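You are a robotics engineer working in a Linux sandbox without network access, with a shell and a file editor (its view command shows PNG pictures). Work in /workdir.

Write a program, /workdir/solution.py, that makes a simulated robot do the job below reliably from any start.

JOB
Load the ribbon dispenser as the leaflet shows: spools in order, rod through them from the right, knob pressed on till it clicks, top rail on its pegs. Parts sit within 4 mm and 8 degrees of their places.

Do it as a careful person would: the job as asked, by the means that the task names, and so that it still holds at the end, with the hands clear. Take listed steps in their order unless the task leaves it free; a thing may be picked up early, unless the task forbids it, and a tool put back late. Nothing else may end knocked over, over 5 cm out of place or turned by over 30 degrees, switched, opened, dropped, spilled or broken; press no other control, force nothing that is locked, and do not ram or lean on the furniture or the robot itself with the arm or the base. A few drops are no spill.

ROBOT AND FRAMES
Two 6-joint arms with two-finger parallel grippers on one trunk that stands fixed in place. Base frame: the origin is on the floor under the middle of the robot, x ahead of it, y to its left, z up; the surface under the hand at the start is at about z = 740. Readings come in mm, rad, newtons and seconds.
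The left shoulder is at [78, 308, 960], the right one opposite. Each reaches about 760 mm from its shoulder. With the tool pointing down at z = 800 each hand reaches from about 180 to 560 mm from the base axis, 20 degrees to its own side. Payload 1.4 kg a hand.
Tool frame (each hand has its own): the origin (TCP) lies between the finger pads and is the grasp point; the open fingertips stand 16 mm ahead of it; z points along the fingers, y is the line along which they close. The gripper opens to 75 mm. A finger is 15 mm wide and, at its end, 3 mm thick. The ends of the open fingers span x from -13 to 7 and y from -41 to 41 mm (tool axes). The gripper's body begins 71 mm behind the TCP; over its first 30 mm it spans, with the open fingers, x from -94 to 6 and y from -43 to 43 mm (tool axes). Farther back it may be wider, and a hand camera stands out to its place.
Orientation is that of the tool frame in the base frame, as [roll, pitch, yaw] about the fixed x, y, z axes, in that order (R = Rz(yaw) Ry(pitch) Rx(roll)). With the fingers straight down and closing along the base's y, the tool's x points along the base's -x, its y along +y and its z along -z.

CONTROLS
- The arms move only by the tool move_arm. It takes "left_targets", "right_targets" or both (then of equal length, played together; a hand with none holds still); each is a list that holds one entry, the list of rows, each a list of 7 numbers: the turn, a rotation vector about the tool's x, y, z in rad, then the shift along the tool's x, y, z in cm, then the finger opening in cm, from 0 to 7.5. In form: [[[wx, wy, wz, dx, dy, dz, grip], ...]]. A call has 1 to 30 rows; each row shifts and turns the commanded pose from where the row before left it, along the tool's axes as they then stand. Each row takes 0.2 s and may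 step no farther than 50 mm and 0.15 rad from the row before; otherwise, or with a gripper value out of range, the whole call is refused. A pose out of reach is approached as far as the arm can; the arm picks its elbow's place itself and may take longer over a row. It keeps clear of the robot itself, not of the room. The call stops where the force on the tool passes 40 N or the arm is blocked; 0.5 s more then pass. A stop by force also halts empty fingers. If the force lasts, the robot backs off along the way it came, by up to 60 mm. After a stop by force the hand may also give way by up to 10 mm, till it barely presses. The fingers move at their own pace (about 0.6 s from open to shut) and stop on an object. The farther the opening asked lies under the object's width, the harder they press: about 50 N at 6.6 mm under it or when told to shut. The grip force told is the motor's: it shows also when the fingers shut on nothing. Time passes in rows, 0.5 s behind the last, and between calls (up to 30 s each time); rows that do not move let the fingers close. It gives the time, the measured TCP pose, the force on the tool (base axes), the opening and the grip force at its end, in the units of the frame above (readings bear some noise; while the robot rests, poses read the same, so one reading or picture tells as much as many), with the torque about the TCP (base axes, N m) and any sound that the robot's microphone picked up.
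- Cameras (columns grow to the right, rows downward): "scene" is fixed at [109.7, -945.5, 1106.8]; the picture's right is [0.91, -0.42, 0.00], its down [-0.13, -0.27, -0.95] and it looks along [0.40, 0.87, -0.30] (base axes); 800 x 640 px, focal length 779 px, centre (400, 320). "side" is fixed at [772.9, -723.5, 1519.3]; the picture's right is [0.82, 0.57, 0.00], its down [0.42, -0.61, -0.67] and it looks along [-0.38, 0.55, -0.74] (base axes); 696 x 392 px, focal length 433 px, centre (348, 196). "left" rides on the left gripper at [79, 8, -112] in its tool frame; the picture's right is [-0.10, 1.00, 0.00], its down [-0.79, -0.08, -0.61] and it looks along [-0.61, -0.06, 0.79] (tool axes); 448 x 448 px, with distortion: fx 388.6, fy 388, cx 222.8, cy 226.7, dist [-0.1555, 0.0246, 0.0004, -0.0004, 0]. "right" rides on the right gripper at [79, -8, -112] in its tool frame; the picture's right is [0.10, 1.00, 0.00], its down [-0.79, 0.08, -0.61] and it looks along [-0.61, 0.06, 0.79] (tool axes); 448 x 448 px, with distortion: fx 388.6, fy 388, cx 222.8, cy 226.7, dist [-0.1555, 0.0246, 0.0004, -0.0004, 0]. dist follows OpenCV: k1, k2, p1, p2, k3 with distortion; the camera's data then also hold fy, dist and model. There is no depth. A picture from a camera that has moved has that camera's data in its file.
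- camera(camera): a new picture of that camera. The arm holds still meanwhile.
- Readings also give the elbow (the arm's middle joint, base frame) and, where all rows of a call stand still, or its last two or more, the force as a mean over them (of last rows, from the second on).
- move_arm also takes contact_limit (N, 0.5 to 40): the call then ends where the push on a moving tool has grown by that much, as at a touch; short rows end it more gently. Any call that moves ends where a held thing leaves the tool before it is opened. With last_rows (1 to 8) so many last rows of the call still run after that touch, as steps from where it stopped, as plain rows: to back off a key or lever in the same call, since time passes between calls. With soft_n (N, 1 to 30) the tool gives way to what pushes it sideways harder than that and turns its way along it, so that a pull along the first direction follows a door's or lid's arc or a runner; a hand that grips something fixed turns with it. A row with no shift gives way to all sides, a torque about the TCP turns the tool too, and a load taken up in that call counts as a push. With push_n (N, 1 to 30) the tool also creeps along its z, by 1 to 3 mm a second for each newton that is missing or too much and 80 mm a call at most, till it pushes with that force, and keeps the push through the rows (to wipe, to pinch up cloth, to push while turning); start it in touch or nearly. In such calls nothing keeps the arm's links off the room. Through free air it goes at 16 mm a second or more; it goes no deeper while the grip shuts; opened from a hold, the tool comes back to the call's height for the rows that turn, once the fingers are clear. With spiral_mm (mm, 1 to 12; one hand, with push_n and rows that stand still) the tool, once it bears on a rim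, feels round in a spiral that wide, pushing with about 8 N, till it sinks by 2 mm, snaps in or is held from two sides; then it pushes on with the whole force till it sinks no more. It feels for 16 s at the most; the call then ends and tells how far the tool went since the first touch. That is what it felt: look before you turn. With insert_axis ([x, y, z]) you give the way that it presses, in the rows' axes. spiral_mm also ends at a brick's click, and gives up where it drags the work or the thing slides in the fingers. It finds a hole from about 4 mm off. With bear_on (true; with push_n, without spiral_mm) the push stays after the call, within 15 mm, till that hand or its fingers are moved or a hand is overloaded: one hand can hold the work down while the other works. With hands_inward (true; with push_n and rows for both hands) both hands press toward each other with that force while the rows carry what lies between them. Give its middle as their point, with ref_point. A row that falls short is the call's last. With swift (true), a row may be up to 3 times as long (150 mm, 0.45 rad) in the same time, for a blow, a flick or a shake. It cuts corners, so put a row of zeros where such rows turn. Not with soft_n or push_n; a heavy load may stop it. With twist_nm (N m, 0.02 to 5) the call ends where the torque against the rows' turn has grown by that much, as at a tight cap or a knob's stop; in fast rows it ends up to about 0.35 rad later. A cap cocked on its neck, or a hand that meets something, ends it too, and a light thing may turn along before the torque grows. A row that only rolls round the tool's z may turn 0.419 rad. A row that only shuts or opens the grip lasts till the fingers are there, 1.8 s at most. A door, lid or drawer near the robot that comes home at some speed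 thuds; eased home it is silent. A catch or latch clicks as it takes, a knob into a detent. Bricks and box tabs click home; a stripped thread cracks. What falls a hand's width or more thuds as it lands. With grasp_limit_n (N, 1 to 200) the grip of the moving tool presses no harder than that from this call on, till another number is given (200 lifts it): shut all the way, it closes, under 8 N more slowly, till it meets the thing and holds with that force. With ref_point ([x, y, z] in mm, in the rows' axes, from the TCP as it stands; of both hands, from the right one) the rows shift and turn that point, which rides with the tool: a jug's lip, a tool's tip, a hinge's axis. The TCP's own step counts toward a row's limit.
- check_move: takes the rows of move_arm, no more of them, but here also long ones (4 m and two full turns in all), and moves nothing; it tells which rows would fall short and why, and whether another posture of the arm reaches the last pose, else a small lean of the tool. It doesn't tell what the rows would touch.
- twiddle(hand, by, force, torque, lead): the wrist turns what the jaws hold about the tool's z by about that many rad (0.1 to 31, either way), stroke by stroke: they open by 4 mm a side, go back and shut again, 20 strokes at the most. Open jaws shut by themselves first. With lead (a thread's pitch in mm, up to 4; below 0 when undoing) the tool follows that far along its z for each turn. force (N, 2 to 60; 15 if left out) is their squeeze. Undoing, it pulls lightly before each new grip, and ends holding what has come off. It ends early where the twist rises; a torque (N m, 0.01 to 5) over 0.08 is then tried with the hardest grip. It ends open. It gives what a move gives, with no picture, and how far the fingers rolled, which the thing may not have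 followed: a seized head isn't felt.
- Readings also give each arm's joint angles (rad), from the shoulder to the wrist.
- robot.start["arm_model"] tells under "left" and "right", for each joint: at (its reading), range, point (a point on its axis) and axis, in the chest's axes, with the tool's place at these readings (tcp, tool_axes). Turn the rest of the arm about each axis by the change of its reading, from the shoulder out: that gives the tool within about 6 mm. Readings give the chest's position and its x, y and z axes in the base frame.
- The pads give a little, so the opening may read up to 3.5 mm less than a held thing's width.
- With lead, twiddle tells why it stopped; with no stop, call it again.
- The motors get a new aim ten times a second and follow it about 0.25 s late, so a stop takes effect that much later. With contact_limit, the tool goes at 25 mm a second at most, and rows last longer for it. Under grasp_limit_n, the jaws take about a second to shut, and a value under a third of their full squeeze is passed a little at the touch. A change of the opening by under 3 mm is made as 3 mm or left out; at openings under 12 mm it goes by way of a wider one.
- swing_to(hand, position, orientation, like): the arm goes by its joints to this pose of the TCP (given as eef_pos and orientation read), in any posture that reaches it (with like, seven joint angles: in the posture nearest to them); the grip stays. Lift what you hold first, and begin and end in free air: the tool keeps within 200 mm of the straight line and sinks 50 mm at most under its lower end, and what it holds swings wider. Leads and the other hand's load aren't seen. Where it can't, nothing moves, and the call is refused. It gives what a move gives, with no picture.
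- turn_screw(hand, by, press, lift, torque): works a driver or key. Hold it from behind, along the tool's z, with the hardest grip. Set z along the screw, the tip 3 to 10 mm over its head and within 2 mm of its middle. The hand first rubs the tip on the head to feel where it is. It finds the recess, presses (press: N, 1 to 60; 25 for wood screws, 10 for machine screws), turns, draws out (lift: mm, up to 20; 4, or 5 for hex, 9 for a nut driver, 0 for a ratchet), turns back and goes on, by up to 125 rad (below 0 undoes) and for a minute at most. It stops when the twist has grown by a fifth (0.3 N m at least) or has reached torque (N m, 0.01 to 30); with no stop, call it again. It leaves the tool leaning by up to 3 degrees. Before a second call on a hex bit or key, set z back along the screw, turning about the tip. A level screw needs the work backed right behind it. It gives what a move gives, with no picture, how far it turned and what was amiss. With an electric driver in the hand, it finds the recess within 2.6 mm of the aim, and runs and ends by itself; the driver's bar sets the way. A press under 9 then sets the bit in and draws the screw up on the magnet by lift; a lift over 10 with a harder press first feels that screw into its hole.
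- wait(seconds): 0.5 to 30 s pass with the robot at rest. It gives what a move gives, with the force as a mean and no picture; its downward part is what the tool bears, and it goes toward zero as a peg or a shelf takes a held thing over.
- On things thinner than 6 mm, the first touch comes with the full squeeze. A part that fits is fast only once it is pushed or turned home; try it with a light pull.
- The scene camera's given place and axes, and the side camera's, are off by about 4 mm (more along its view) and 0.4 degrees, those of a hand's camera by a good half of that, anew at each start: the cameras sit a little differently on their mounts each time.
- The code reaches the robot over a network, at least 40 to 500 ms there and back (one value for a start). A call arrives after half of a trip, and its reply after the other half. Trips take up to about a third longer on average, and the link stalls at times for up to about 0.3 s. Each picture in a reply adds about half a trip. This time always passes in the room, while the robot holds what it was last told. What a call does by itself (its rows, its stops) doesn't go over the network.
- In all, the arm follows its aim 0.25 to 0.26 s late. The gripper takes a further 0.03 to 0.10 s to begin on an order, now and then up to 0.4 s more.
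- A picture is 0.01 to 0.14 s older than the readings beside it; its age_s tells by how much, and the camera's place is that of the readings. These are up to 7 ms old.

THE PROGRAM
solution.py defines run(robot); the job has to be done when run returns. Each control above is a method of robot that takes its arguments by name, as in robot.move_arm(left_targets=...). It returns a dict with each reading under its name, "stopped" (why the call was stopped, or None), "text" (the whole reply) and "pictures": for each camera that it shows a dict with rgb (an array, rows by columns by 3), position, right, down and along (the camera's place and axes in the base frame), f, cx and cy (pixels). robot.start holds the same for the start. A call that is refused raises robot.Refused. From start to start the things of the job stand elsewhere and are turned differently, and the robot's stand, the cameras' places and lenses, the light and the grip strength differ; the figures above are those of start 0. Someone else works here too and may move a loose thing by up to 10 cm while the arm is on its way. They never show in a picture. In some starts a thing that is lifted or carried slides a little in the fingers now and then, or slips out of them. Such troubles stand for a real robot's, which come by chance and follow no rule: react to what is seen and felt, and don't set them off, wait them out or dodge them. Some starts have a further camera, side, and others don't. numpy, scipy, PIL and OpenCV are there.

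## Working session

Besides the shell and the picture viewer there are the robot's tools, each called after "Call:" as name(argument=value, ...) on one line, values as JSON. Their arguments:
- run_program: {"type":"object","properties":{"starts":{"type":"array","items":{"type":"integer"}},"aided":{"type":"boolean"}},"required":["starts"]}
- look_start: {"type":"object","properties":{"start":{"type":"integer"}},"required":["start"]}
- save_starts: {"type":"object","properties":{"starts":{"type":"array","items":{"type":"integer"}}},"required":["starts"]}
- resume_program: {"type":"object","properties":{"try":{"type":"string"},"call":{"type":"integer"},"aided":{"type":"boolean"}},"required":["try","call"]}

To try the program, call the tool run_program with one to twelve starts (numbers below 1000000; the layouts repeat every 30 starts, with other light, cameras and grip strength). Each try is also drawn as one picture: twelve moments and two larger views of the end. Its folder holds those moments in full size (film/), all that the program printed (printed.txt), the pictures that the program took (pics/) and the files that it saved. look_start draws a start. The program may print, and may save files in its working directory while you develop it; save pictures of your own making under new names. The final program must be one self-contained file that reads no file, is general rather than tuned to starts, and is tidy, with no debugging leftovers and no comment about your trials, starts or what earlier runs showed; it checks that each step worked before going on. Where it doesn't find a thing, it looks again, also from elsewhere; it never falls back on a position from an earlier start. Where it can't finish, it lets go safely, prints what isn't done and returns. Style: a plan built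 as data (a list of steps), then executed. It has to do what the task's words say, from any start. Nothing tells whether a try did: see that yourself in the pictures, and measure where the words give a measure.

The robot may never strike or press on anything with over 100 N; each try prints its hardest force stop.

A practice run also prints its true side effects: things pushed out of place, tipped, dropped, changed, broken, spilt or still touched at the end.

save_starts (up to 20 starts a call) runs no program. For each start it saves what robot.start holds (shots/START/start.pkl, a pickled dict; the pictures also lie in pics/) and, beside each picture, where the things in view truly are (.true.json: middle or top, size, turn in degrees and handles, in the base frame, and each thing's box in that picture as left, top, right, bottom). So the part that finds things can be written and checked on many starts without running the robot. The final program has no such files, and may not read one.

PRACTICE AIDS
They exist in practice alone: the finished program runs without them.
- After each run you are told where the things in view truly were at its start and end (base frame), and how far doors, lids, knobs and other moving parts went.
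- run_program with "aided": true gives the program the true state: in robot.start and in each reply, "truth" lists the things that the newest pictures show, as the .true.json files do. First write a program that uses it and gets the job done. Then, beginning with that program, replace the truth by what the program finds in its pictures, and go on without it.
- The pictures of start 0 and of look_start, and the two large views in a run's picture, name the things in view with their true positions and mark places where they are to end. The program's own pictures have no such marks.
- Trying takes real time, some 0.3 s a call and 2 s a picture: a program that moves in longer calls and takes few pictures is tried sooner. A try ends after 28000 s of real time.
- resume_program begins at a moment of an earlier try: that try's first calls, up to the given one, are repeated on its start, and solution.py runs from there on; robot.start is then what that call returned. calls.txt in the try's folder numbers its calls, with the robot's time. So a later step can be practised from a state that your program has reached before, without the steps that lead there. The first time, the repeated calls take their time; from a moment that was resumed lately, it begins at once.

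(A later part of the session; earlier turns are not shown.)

Call:
run_program(starts=[4020,4029,4031,4033,4036,4040,4042,4043,4044,4046,4048,4049])

```text
start 4020: the program ran to its end; ended at 900 s after 331 calls; force stops 0; side effects: none; picture: runs/039_start4020/film.png
truly, at the start (base frame, mm): ribbon dispenser middle [433.0, -196.0, 789.0], turned 86.0 degrees; red satin spool middle [499.0, 106.0, 774.0], turned -115.0 degrees; black satin spool middle [409.0, 50.0, 774.0], turned -114.0 degrees; pink satin spool middle [498.0, -6.0, 774.0], turned -113.0 degrees; green satin spool middle [499.0, 162.0, 774.0], turned -116.0 degrees; white satin spool middle [409.0, 106.0, 774.0], turned -115.0 degrees; blue satin spool middle [499.0, 50.0, 774.0], turned -114.0 degrees; spool rod middle [513.0, -413.0, 766.0], turned -180.0 degrees; red top rail middle [303.0, -413.0, 757.0], turned -90.0 degrees; red end knob middle [309.0, 27.0, 763.0], turned -90.0 degrees; grey project board middle [403.0, -173.0, 753.0], turned -90.0 degrees; yellow satin spool middle [409.0, 162.0, 774.0], turned -116.0 degrees
truly, at the end (base frame, mm): ribbon dispenser middle [379.0, -99.0, 789.0], turned -90.0 degrees; red satin spool middle [379.0, -30.0, 786.0], turned 0.0 degrees; black satin spool middle [379.0, -57.0, 786.0], turned 0.0 degrees; pink satin spool middle [379.0, -85.0, 786.0], turned 0.0 degrees; green satin spool middle [379.0, -111.0, 786.0], turned 180.0 degrees; white satin spool middle [379.0, -140.0, 786.0], turned 0.0 degrees; blue satin spool middle [379.0, -166.0, 786.0], turned 0.0 degrees; spool rod middle [379.0, -101.0, 786.0], turned 0.0 degrees; red top rail middle [379.0, -99.0, 824.0], turned -90.0 degrees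; red end knob middle [379.0, 7.0, 786.0], turned 0.0 degrees; yellow satin spool middle [409.0, 162.0, 774.0], turned -65.0 degrees; grey project board middle [403.0, -173.0, 753.0], turned -90.0 degrees

start 4029: the program ran to its end; ended at 853 s after 314 calls; force stops 0; side effects: none; picture: runs/039_start4029/film.png
truly, at the start (base frame, mm): ribbon dispenser middle [468.0, -220.0, 789.0], turned -171.0 degrees; red satin spool middle [518.0, 72.0, 774.0], turned -77.0 degrees; black satin spool middle [429.0, 14.0, 774.0], turned -76.0 degrees; pink satin spool middle [520.0, -40.0, 774.0], turned -75.0 degrees; green satin spool middle [516.0, 128.0, 774.0], turned -78.0 degrees; white satin spool middle [428.0, 70.0, 774.0], turned -77.0 degrees; blue satin spool middle [519.0, 16.0, 774.0], turned -76.0 degrees; spool rod middle [543.0, -447.0, 766.0], turned -179.0 degrees; red top rail middle [333.0, -451.0, 757.0], turned -89.0 degrees; red end knob middle [329.0, -11.0, 763.0], turned -89.0 degrees; grey project board middle [428.0, -209.0, 753.0], turned -89.0 degrees; yellow satin spool middle [426.0, 126.0, 774.0], turned -78.0 degrees; ribbon dispenser leaflet middle [745.0, -204.0, 873.0], turned -90.0 degrees
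truly, at the end (base frame, mm): ribbon dispenser middle [342.0, -152.0, 789.0], turned -89.0 degrees; red satin spool middle [341.0, -84.0, 786.0], turned 1.0 degrees; black satin spool middle [341.0, -111.0, 786.0], turned 1.0 degrees; pink satin spool middle [342.0, -138.0, 786.0], turned -179.0 degrees; green satin spool middle [343.0, -164.0, 786.0], turned -179.0 degrees; white satin spool middle [343.0, -192.0, 786.0], turned 1.0 degrees; blue satin spool middle [344.0, -219.0, 786.0], turned -179.0 degrees; spool rod middle [342.0, -154.0, 786.0], turned 1.0 degrees; red top rail middle [342.0, -152.0, 824.0], turned 91.0 degrees; red end knob middle [340.0, -46.0, 786.0], turned 179.0 degrees; yellow satin spool middle [426.0, 126.0, 774.0], turned -179.0 degrees; grey project board middle [428.0, -209.0, 753.0], turned -89.0 degrees

start 4031: the program ran to its end; ended at 928 s after 315 calls; force stops 0; side effects: none; picture: runs/039_start4031/film.png
truly, at the start (base frame, mm): ribbon dispenser middle [502.0, -17.0, 789.0], turned -8.0 degrees; red satin spool middle [527.0, 264.0, 774.0], turned -30.0 degrees; black satin spool middle [437.0, 208.0, 774.0], turned -30.0 degrees; pink satin spool middle [527.0, 152.0, 774.0], turned -29.0 degrees; green satin spool middle [526.0, 320.0, 774.0], turned -30.0 degrees; white satin spool middle [437.0, 264.0, 774.0], turned -30.0 degrees; blue satin spool middle [527.0, 208.0, 774.0], turned -30.0 degrees; spool rod middle [544.0, -255.0, 766.0], turned -179.0 degrees; red top rail middle [334.0, -256.0, 757.0], turned -90.0 degrees; red end knob middle [337.0, 184.0, 763.0], turned -91.0 degrees; grey project board middle [433.0, -15.0, 753.0], turned -90.0 degrees; yellow satin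 spool middle [436.0, 320.0, 774.0], turned -30.0 degrees
truly, at the end (base frame, mm): ribbon dispenser middle [412.0, -48.0, 789.0], turned -90.0 degrees; red satin spool middle [411.0, 20.0, 786.0], turned 0.0 degrees; black satin spool middle [411.0, -7.0, 786.0], turned 0.0 degrees; pink satin spool middle [412.0, -34.0, 786.0], turned 0.0 degrees; green satin spool middle [412.0, -61.0, 786.0], turned 0.0 degrees; white satin spool middle [412.0, -88.0, 786.0], turned -180.0 degrees; blue satin spool middle [412.0, -116.0, 786.0], turned 0.0 degrees; spool rod middle [412.0, -51.0, 786.0], turned 0.0 degrees; red top rail middle [412.0, -47.0, 824.0], turned -90.0 degrees; red end knob middle [411.0, 57.0, 786.0], turned 0.0 degrees; yellow satin spool middle [437.0, 320.0, 774.0], turned -180.0 degrees; grey basket middle [660.0, -600.0, 780.0], turned 180.0 degrees; red t-shirt middle [669.0, -603.0, 776.0], its own corners (two of the hem, then the upper outer ends) [[665.0, -524.0, 745.0], [673.0, -596.0, 745.0], [571.0, -652.0, 745.0], [746.0, -548.0, 745.0]], the middle of its top edge [647.0, -687.0, 749.0], 20% lying open; grey project board middle [433.0, -15.0, 753.0], turned -90.0 degrees

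start 4033: the program ran to its end; ended at 827 s after 297 calls; force stops 0; side effects: none; picture: runs/039_start4033/film.png
truly, at the start (base frame, mm): ribbon dispenser middle [370.0, -186.0, 789.0], turned -7.0 degrees; red satin spool middle [540.0, 95.0, 774.0], turned -169.0 degrees; black satin spool middle [451.0, 38.0, 774.0], turned -169.0 degrees; pink satin spool middle [541.0, -17.0, 774.0], turned -169.0 degrees; green satin spool middle [540.0, 151.0, 774.0], turned -170.0 degrees; white satin spool middle [450.0, 94.0, 774.0], turned -169.0 degrees; blue satin spool middle [541.0, 39.0, 774.0], turned -169.0 degrees; spool rod middle [561.0, -424.0, 766.0], turned -179.0 degrees; red top rail middle [351.0, -426.0, 757.0], turned -89.0 degrees; red end knob middle [351.0, 14.0, 763.0], turned -88.0 degrees; grey project board middle [448.0, -185.0, 753.0], turned -89.0 degrees; yellow satin spool middle [450.0, 150.0, 774.0], turned -170.0 degrees
truly, at the end (base frame, mm): ribbon dispenser middle [348.0, -128.0, 789.0], turned -89.0 degrees; red satin spool middle [347.0, -61.0, 786.0], turned 1.0 degrees; black satin spool middle [348.0, -86.0, 786.0], turned 1.0 degrees; pink satin spool middle [348.0, -114.0, 786.0], turned -179.0 degrees; green satin spool middle [348.0, -140.0, 786.0], turned 1.0 degrees; white satin spool middle [349.0, -168.0, 786.0], turned 1.0 degrees; blue satin spool middle [349.0, -194.0, 786.0], turned -179.0 degrees; spool rod middle [348.0, -131.0, 786.0], turned 1.0 degrees; red top rail middle [348.0, -127.0, 824.0], turned -89.0 degrees; red end knob middle [346.0, -24.0, 786.0], turned -179.0 degrees; yellow satin spool middle [450.0, 150.0, 774.0], turned -19.0 degrees; grey project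 board middle [448.0, -185.0, 753.0], turned -89.0 degrees

start 4036: the program ran to its end; ended at 949 s after 328 calls; force stops 0; side effects: none; picture: runs/039_start4036/film.png
truly, at the start (base frame, mm): ribbon dispenser middle [334.0, -227.0, 789.0], turned 154.0 degrees; red satin spool middle [506.0, 84.0, 774.0], turned -174.0 degrees; black satin spool middle [415.0, 29.0, 774.0], turned -174.0 degrees; pink satin spool middle [505.0, -28.0, 774.0], turned -174.0 degrees; green satin spool middle [506.0, 140.0, 774.0], turned -174.0 degrees; white satin spool middle [416.0, 85.0, 774.0], turned -174.0 degrees; blue satin spool middle [505.0, 28.0, 774.0], turned -174.0 degrees; spool rod middle [516.0, -435.0, 766.0], turned 180.0 degrees; red top rail middle [306.0, -433.0, 757.0], turned -91.0 degrees; red end knob middle [315.0, 7.0, 763.0], turned -89.0 degrees; grey project board middle [408.0, -194.0, 753.0], turned -91.0 degrees; yellow satin spool middle [416.0, 141.0, 774.0], turned -174.0 degrees; ribbon dispenser leaflet middle [717.0, -164.0, 873.0], turned -91.0 degrees
truly, at the end (base frame, mm): ribbon dispenser middle [384.0, -122.0, 789.0], turned -90.0 degrees; red satin spool middle [384.0, -54.0, 786.0], turned 0.0 degrees; black satin spool middle [385.0, -81.0, 786.0], turned 0.0 degrees; pink satin spool middle [384.0, -107.0, 786.0], turned 0.0 degrees; green satin spool middle [384.0, -136.0, 786.0], turned 180.0 degrees; white satin spool middle [384.0, -162.0, 786.0], turned 0.0 degrees; blue satin spool middle [384.0, -188.0, 786.0], turned 0.0 degrees; spool rod middle [384.0, -124.0, 786.0], turned 0.0 degrees; red top rail middle [384.0, -122.0, 824.0], turned -90.0 degrees; red end knob middle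 [384.0, -16.0, 786.0], turned 0.0 degrees; yellow satin spool middle [416.0, 141.0, 774.0], turned -157.0 degrees; grey project board middle [408.0, -194.0, 753.0], turned -91.0 degrees

start 4040: the program ran to its end; ended at 830 s after 304 calls; force stops 0; side effects: none; picture: runs/039_start4040/film.png
truly, at the start (base frame, mm): ribbon dispenser middle [418.0, -196.0, 789.0], turned -161.0 degrees; red satin spool middle [487.0, 123.0, 774.0], turned -73.0 degrees; black satin spool middle [395.0, 71.0, 774.0], turned -71.0 degrees; pink satin spool middle [483.0, 11.0, 774.0], turned -70.0 degrees; green satin spool middle [490.0, 179.0, 774.0], turned -75.0 degrees; white satin spool middle [398.0, 127.0, 774.0], turned -73.0 degrees; blue satin spool middle [485.0, 67.0, 774.0], turned -71.0 degrees; spool rod middle [480.0, -397.0, 766.0], turned 178.0 degrees; red top rail middle [270.0, -387.0, 757.0], turned -93.0 degrees; red end knob middle [294.0, 52.0, 763.0], turned -93.0 degrees; grey project board middle [380.0, -152.0, 753.0], turned -93.0 degrees; yellow satin spool middle [400.0, 182.0, 774.0], turned -75.0 degrees; ribbon dispenser leaflet middle [700.0, -197.0, 873.0], turned -99.0 degrees
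truly, at the end (base frame, mm): ribbon dispenser middle [375.0, -80.0, 789.0], turned -94.0 degrees; red satin spool middle [379.0, -12.0, 786.0], turned 176.0 degrees; black satin spool middle [377.0, -39.0, 786.0], turned 176.0 degrees; pink satin spool middle [376.0, -66.0, 786.0], turned 176.0 degrees; green satin spool middle [374.0, -93.0, 786.0], turned 176.0 degrees; white satin spool middle [373.0, -120.0, 786.0], turned -4.0 degrees; blue satin spool middle [371.0, -147.0, 786.0], turned -4.0 degrees; spool rod middle [375.0, -82.0, 786.0], turned -4.0 degrees; red top rail middle [376.0, -80.0, 824.0], turned -93.0 degrees; red end knob middle [382.0, 26.0, 786.0], turned -3.0 degrees; yellow satin spool middle [400.0, 182.0, 774.0], turned -39.0 degrees; grey project board middle [380.0, -152.0, 753.0], turned -93.0 degrees

start 4042: the program ran to its end; ended at 1279 s after 421 calls; force stops 0; side effects: none; picture: runs/039_start4042/film.png
truly, at the start (base frame, mm): ribbon dispenser middle [434.0, -114.0, 789.0], turned 137.0 degrees; red satin spool middle [489.0, 146.0, 774.0], turned -76.0 degrees; black satin spool middle [399.0, 91.0, 774.0], turned -75.0 degrees; pink satin spool middle [488.0, 34.0, 774.0], turned -74.0 degrees; green satin spool middle [490.0, 202.0, 774.0], turned -77.0 degrees; white satin spool middle [399.0, 147.0, 774.0], turned -76.0 degrees; blue satin spool middle [489.0, 90.0, 774.0], turned -75.0 degrees; spool rod middle [498.0, -373.0, 766.0], turned 180.0 degrees; red top rail middle [288.0, -371.0, 757.0], turned -91.0 degrees; red end knob middle [298.0, 69.0, 763.0], turned -91.0 degrees; grey project board middle [391.0, -132.0, 753.0], turned -91.0 degrees; yellow satin spool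 middle [400.0, 203.0, 774.0], turned -77.0 degrees; ribbon dispenser leaflet middle [674.0, -120.0, 873.0], turned -89.0 degrees
truly, at the end (base frame, mm): ribbon dispenser middle [367.0, -89.0, 789.0], turned -91.0 degrees; red satin spool middle [367.0, -21.0, 786.0], turned 179.0 degrees; black satin spool middle [367.0, -48.0, 786.0], turned -1.0 degrees; pink satin spool middle [367.0, -76.0, 786.0], turned 179.0 degrees; green satin spool middle [367.0, -102.0, 786.0], turned -1.0 degrees; white satin spool middle [366.0, -129.0, 786.0], turned -1.0 degrees; blue satin spool middle [366.0, -157.0, 786.0], turned -1.0 degrees; spool rod middle [367.0, -91.0, 786.0], turned -1.0 degrees; red top rail middle [367.0, -90.0, 824.0], turned -91.0 degrees; red end knob middle [368.0, 17.0, 786.0], turned -1.0 degrees; yellow satin spool middle [400.0, 203.0, 774.0], turned -11.0 degrees; grey project board middle [391.0, -132.0, 753.0], turned -91.0 degrees
load the pink spool: stopped in row 9 (left hand): the held thing left the tool; the commanded pose is now the measured one
load the pink spool: the pink spool doesn't show between the fingers

start 4043: the program ran to its end; ended at 1277 s after 418 calls; force stops 0; side effects: none; picture: runs/039_start4043/film.png
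truly, at the start (base frame, mm): ribbon dispenser middle [350.0, -146.0, 789.0], turned -85.0 degrees; red satin spool middle [404.0, 231.0, 774.0], turned 82.0 degrees; black satin spool middle [315.0, 174.0, 774.0], turned 73.0 degrees; pink satin spool middle [405.0, 119.0, 774.0], turned 66.0 degrees; green satin spool middle [403.0, 287.0, 774.0], turned 90.0 degrees; white satin spool middle [314.0, 230.0, 774.0], turned 81.0 degrees; blue satin spool middle [405.0, 175.0, 774.0], turned 74.0 degrees; spool rod middle [425.0, -288.0, 766.0], turned -179.0 degrees; red top rail middle [215.0, -290.0, 757.0], turned -89.0 degrees; red end knob middle [215.0, 150.0, 763.0], turned -90.0 degrees; yellow satin spool middle [313.0, 286.0, 774.0], turned 90.0 degrees; grey project board middle [312.0, -49.0, 753.0], turned -89.0 degrees; ribbon dispenser leaflet middle [616.0, -27.0, 873.0], turned -92.0 degrees
truly, at the end (base frame, mm): ribbon dispenser middle [342.0, -63.0, 789.0], turned -81.0 degrees; red satin spool middle [331.0, 2.0, 786.0], turned -171.0 degrees; black satin spool middle [335.0, -23.0, 786.0], turned 9.0 degrees; pink satin spool middle [339.0, -50.0, 786.0], turned -171.0 degrees; green satin spool middle [344.0, -76.0, 786.0], turned -171.0 degrees; white satin spool middle [348.0, -103.0, 786.0], turned -171.0 degrees; blue satin spool middle [352.0, -130.0, 786.0], turned -171.0 degrees; spool rod middle [342.0, -66.0, 786.0], turned 9.0 degrees; red top rail middle [342.0, -64.0, 824.0], turned -81.0 degrees; red end knob middle [325.0, 41.0, 786.0], turned 9.0 degrees; yellow satin spool middle [314.0, 286.0, 774.0], turned -1.0 degrees; grey basket middle [560.0, -650.0, 780.0], turned -180.0 degrees; red t-shirt middle [570.0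, -653.0, 776.0], its own corners (two of the hem, then the upper outer ends) [[565.0, -574.0, 745.0], [573.0, -646.0, 745.0], [471.0, -702.0, 745.0], [646.0, -598.0, 745.0]], the middle of its top edge [547.0, -737.0, 749.0], 20% lying open; grey project board middle [313.0, -49.0, 753.0], turned -89.0 degrees
put the rail on its pegs: the fingers don't get round the rail

start 4044: the program ran to its end; ended at 915 s after 309 calls; force stops 0; side effects: disp white on the floor; picture: runs/039_start4044/film.png
truly, at the start (base frame, mm): ribbon dispenser middle [452.0, -102.0, 789.0], turned 164.0 degrees; red satin spool middle [586.0, 236.0, 774.0], turned -178.0 degrees; black satin spool middle [493.0, 185.0, 774.0], turned -178.0 degrees; pink satin spool middle [580.0, 124.0, 774.0], turned -178.0 degrees; green satin spool middle [588.0, 292.0, 774.0], turned -178.0 degrees; white satin spool middle [496.0, 241.0, 774.0], turned -178.0 degrees; blue satin spool middle [583.0, 180.0, 774.0], turned -178.0 degrees; spool rod middle [576.0, -283.0, 766.0], turned 178.0 degrees; red top rail middle [367.0, -273.0, 757.0], turned -93.0 degrees; red end knob middle [392.0, 166.0, 763.0], turned -92.0 degrees; yellow satin spool middle [498.0, 296.0, 774.0], turned -178.0 degrees; grey project board middle [478.0, -38.0, 753.0], turned -93.0 degrees
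truly, at the end (base frame, mm): ribbon dispenser middle [406.0, -51.0, 789.0], turned -93.0 degrees; red satin spool middle [409.0, 17.0, 786.0], turned 177.0 degrees; black satin spool middle [408.0, -11.0, 786.0], turned -3.0 degrees; pink satin spool middle [407.0, -38.0, 786.0], turned 177.0 degrees; green satin spool middle [406.0, -64.0, 786.0], turned 177.0 degrees; white satin spool middle [111.0, 241.0, 25.0], turned -4.0 degrees; blue satin spool middle [583.0, 180.0, 774.0], turned 1.0 degrees; spool rod middle [576.0, -283.0, 766.0], turned 178.0 degrees; red top rail middle [367.0, -273.0, 757.0], turned -93.0 degrees; red end knob middle [392.0, 166.0, 763.0], turned -92.0 degrees; yellow satin spool middle [498.0, 296.0, 774.0], turned 1.0 degrees
load the white spool: stopped in row 7 (left hand): the held thing left the tool; the commanded pose is now the measured one
load the white spool: can't find the white spool
load the white spool: the white spool isn't where it was seen
load the white spool: the white spool isn't where it was seen
load the white spool: the white spool isn't where it was seen
Not done: load the white spool; load the blue spool; lay the knob ready; check the spools; push the rod through; press the knob on; centre the rod; put the rail on its pegs; check the whole

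start 4046: the program ran to its end; ended at 867 s after 318 calls; force stops 0; side effects: none; picture: runs/039_start4046/film.png
truly, at the start (base frame, mm): ribbon dispenser middle [402.0, -164.0, 789.0], turned 85.0 degrees; red satin spool middle [449.0, 199.0, 774.0], turned -160.0 degrees; black satin spool middle [362.0, 140.0, 774.0], turned -157.0 degrees; pink satin spool middle [453.0, 88.0, 774.0], turned -154.0 degrees; green satin spool middle [447.0, 255.0, 774.0], turned -162.0 degrees; white satin spool middle [359.0, 196.0, 774.0], turned -160.0 degrees; blue satin spool middle [451.0, 143.0, 774.0], turned -157.0 degrees; spool rod middle [483.0, -319.0, 766.0], turned -178.0 degrees; red top rail middle [273.0, -326.0, 757.0], turned -88.0 degrees; red end knob middle [262.0, 114.0, 763.0], turned -88.0 degrees; yellow satin spool middle [357.0, 252.0, 774.0], turned -162.0 degrees; grey project board middle [365.0, -83.0, 753.0], turned -88.0 degrees
truly, at the end (base frame, mm): ribbon dispenser middle [355.0, -86.0, 789.0], turned -88.0 degrees; red satin spool middle [353.0, -18.0, 786.0], turned 2.0 degrees; black satin spool middle [354.0, -45.0, 786.0], turned 2.0 degrees; pink satin spool middle [355.0, -72.0, 786.0], turned 2.0 degrees; green satin spool middle [355.0, -100.0, 786.0], turned 2.0 degrees; white satin spool middle [356.0, -126.0, 786.0], turned -178.0 degrees; blue satin spool middle [357.0, -153.0, 786.0], turned 2.0 degrees; spool rod middle [355.0, -89.0, 786.0], turned 2.0 degrees; red top rail middle [355.0, -87.0, 824.0], turned -88.0 degrees; red end knob middle [351.0, 19.0, 786.0], turned 2.0 degrees; yellow satin spool middle [357.0, 252.0, 774.0], turned -2.0 degrees; grey project board middle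 [365.0, -83.0, 753.0], turned -88.0 degrees; grey basket middle [610.0, -650.0, 780.0], turned 180.0 degrees; red t-shirt middle [619.0, -653.0, 776.0], its own corners (two of the hem, then the upper outer ends) [[615.0, -574.0, 745.0], [623.0, -646.0, 745.0], [521.0, -702.0, 745.0], [696.0, -598.0, 745.0]], the middle of its top edge [597.0, -737.0, 749.0], 20% lying open

start 4048: the program ran to its end; ended at 992 s after 326 calls; force stops 0; side effects: none; picture: runs/039_start4048/film.png
truly, at the start (base frame, mm): ribbon dispenser middle [323.0, -80.0, 789.0], turned 114.0 degrees; red satin spool middle [474.0, 223.0, 774.0], turned -170.0 degrees; black satin spool middle [386.0, 165.0, 774.0], turned -170.0 degrees; pink satin spool middle [477.0, 111.0, 774.0], turned -170.0 degrees; green satin spool middle [473.0, 279.0, 774.0], turned -170.0 degrees; white satin spool middle [384.0, 221.0, 774.0], turned -170.0 degrees; blue satin spool middle [476.0, 167.0, 774.0], turned -170.0 degrees; spool rod middle [501.0, -296.0, 766.0], turned -178.0 degrees; red top rail middle [291.0, -301.0, 757.0], turned -89.0 degrees; red end knob middle [286.0, 139.0, 763.0], turned -88.0 degrees; yellow satin spool middle [383.0, 277.0, 774.0], turned -170.0 degrees; grey project board middle [386.0, -58.0, 753.0], turned -89.0 degrees; ribbon dispenser leaflet middle [689.0, -102.0, 873.0], turned -89.0 degrees
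truly, at the end (base frame, mm): ribbon dispenser middle [375.0, -90.0, 789.0], turned -88.0 degrees; red satin spool middle [373.0, -22.0, 786.0], turned 2.0 degrees; black satin spool middle [374.0, -49.0, 786.0], turned 2.0 degrees; pink satin spool middle [375.0, -76.0, 786.0], turned 2.0 degrees; green satin spool middle [376.0, -103.0, 786.0], turned 2.0 degrees; white satin spool middle [377.0, -130.0, 786.0], turned -178.0 degrees; blue satin spool middle [378.0, -157.0, 786.0], turned 2.0 degrees; spool rod middle [375.0, -91.0, 786.0], turned -178.0 degrees; red top rail middle [376.0, -90.0, 824.0], turned -88.0 degrees; red end knob middle [371.0, 16.0, 786.0], turned -178.0 degrees; yellow satin spool middle [383.0, 277.0, 774.0], turned 179.0 degrees; grey project board middle [386.0, -58.0, 753.0], turned -89.0 degrees; grey basket middle [610.0, -650.0, 780.0], turned -180.0 degrees; red t-shirt middle [620.0, -653.0, 776.0], its own corners (two of the hem, then the upper outer ends) [[615.0, -574.0, 745.0], [623.0, -646.0, 745.0], [521.0, -702.0, 745.0], [696.0, -598.0, 745.0]], the middle of its top edge [597.0, -737.0, 749.0], 20% lying open

start 4049: the program ran to its end; ended at 1257 s after 456 calls; force stops 0; side effects: none; picture: runs/039_start4049/film.png
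truly, at the start (base frame, mm): ribbon dispenser middle [348.0, -54.0, 789.0], turned 162.0 degrees; red satin spool middle [509.0, 220.0, 774.0], turned -166.0 degrees; black satin spool middle [421.0, 160.0, 774.0], turned -166.0 degrees; pink satin spool middle [514.0, 108.0, 774.0], turned -166.0 degrees; green satin spool middle [507.0, 276.0, 774.0], turned -166.0 degrees; white satin spool middle [419.0, 216.0, 774.0], turned -166.0 degrees; blue satin spool middle [511.0, 164.0, 774.0], turned -166.0 degrees; spool rod middle [545.0, -298.0, 766.0], turned -177.0 degrees; red top rail middle [336.0, -307.0, 757.0], turned -88.0 degrees; red end knob middle [323.0, 133.0, 763.0], turned -86.0 degrees; grey project board middle [426.0, -63.0, 753.0], turned -88.0 degrees; yellow satin spool middle [417.0, 272.0, 774.0], turned -166.0 degrees
truly, at the end (base frame, mm): ribbon dispenser middle [370.0, -82.0, 789.0], turned -87.0 degrees; red satin spool middle [366.0, -14.0, 786.0], turned -177.0 degrees; black satin spool middle [368.0, -41.0, 786.0], turned -177.0 degrees; pink satin spool middle [369.0, -69.0, 786.0], turned 3.0 degrees; green satin spool middle [370.0, -96.0, 786.0], turned -177.0 degrees; white satin spool middle [372.0, -122.0, 786.0], turned -177.0 degrees; blue satin spool middle [373.0, -150.0, 786.0], turned 3.0 degrees; spool rod middle [370.0, -87.0, 786.0], turned -177.0 degrees; red top rail middle [336.0, -307.0, 757.0], turned -88.0 degrees; red end knob middle [362.0, 587.0, 751.0], turned -91.0 degrees; yellow satin spool middle [417.0, 272.0, 774.0], turned -178.0 degrees; grey project board middle [426.0, -63.0, 753.0], turned -88.0 degrees
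press the knob on: stopped in row 6 (left hand): the held thing left the tool; the commanded pose is now the measured one
press the knob on: can't find the knob
press the knob on: can't find the knob
press the knob on: can't find the knob
press the knob on: can't find the knob
Not done: press the knob on; centre the rod; put the rail on its pegs; check the whole
```

```bash
cd /workdir; ls runs/039_start4044 runs/039_start4044/film; ls runs/039_start4044/pics | tail -32 | tr '\n' ' '; grep -n -B4 -A6 "left the tool" runs/039_start4044/calls.txt | cut -c1-170 | head -30;  grep -n -B4 -A4 "left the tool" runs/039_start4049/calls.txt | cut -c1-170 | head -30; sed -n 1,3p runs/039_start4044/calls.txt
```

```text
runs/039_start4044:
calls.txt
film
film.png
pics
printed.txt
solution.py

runs/039_start4044/film:
00_0s.png
01_32s.png
02_105s.png
03_136s.png
04_172s.png
05_253s.png
06_316s.png
07_441s.png
08_540s.png
09_669s.png
10_872s.png
11_915s.png
298_left.json 298_left.png 300_right.json 300_right.png 303_left.json 303_left.png 305_right.json 305_right.png 306_scene.json 306_scene.png 310_left.json 310_left.png 321_left.json 321_left.png 323_right.json 323_right.png 326_left.json 326_left.png 328_right.json 328_right.png 331_left.json 331_left.png 333_right.json 333_right.png 337_left.json 337_left.png 339_right.json 339_right.png 340_scene.json 340_scene.png 344_left.json 344_left.png 1 0.2 s camera
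2 13.1 s move_arm
3 14.4 s wait
```

View /workdir/runs/039_start4044/film.png

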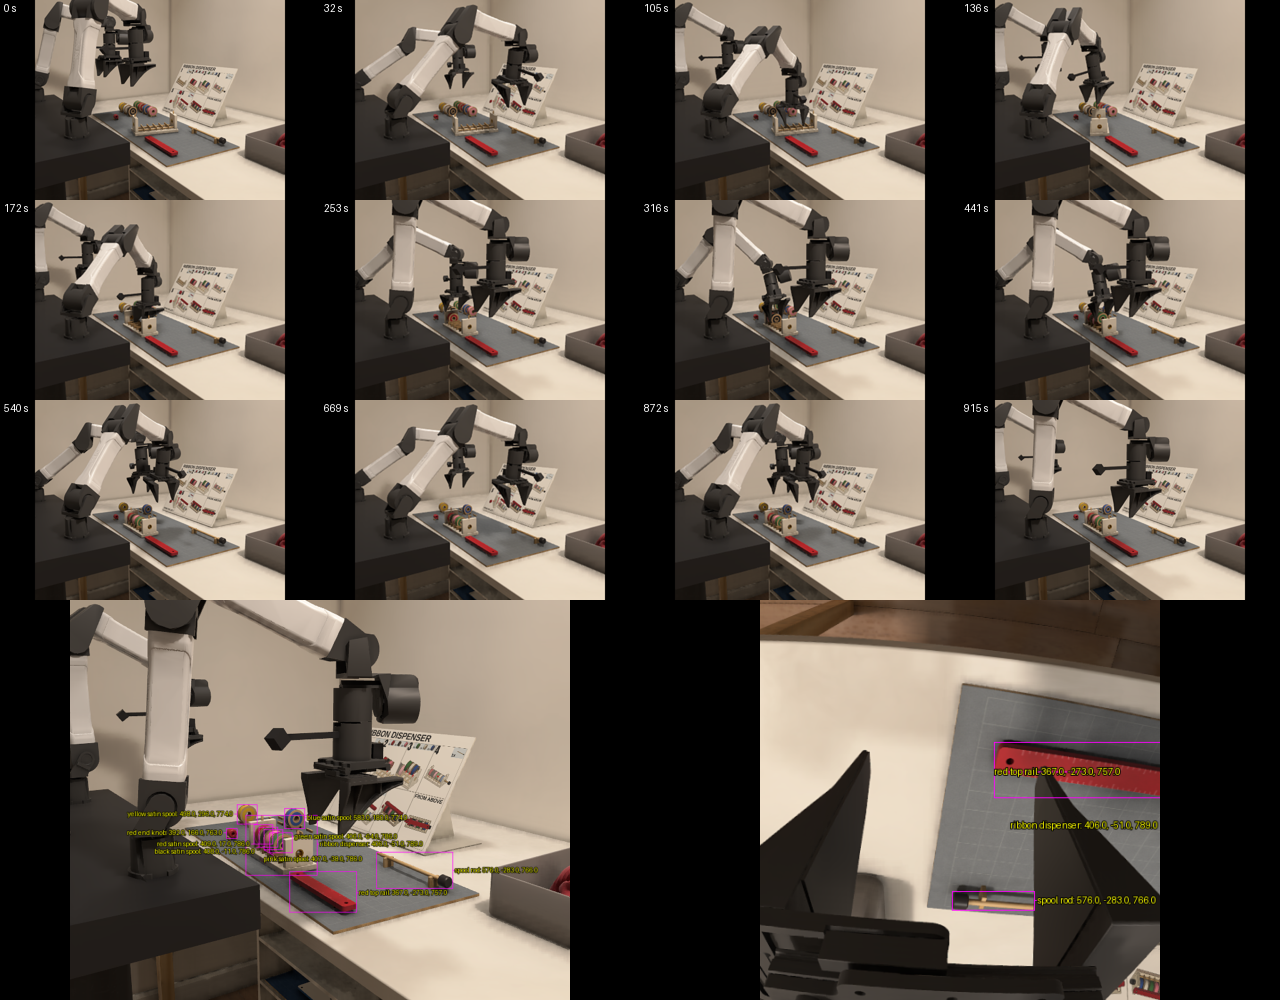

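View /workdir/runs/039_start4049/film.png

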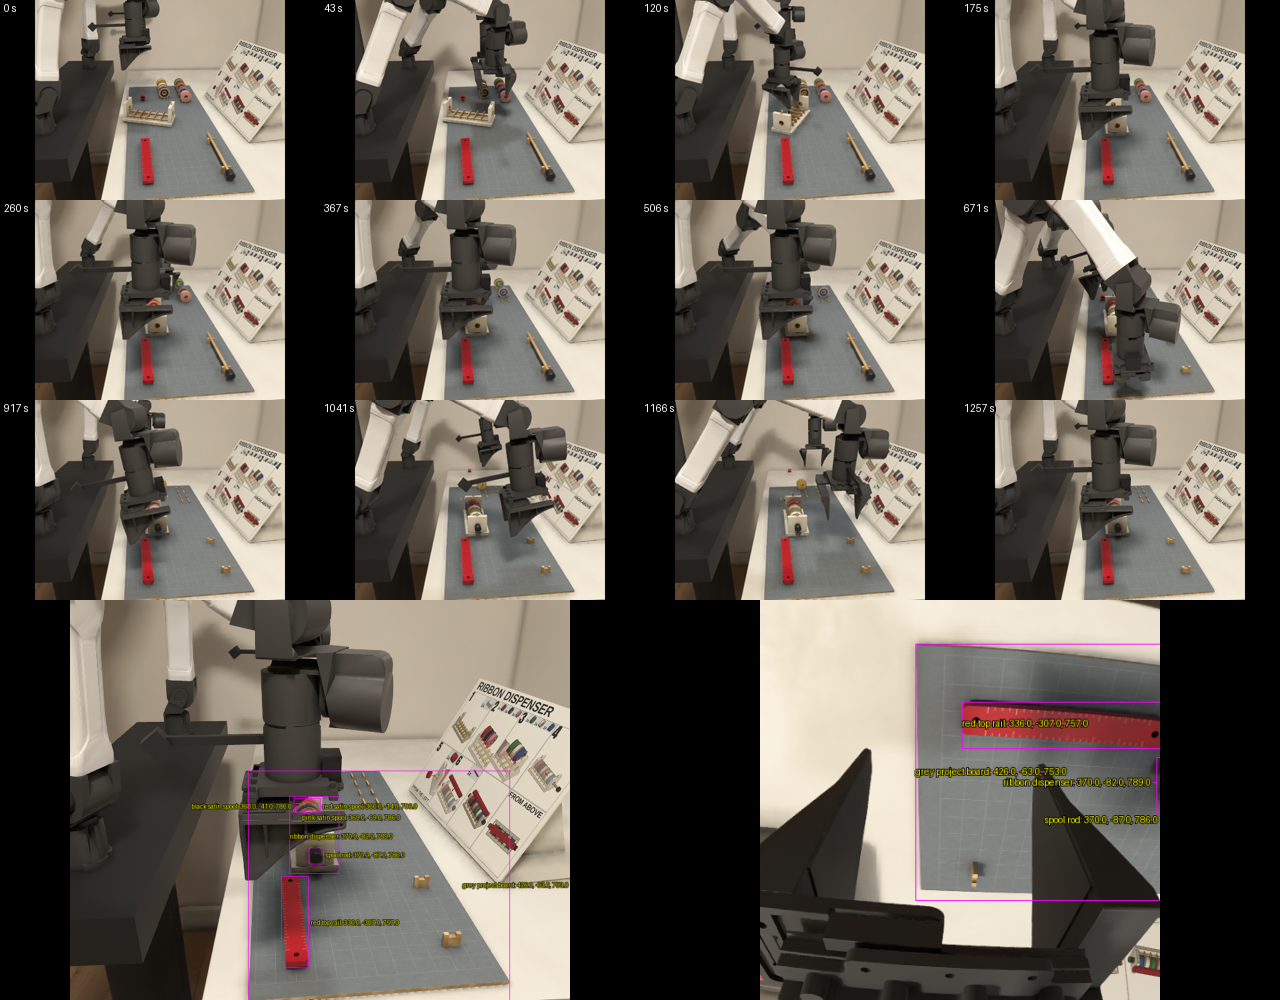

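```bash
cd /workdir && md5sum solution.py && wc -l src/*.py solution.py
```

```text
7e181b59d808e2a8a94f5e443e5bd65f  solution.py
   211 src/a_geometry.py
   583 src/b_vision.py
   382 src/c_arm.py
   859 src/d_job.py
    71 src/e_plan.py
    41 src/exp_base.py
   102 src/z_debug.py
  2106 solution.py
  4355 total
```

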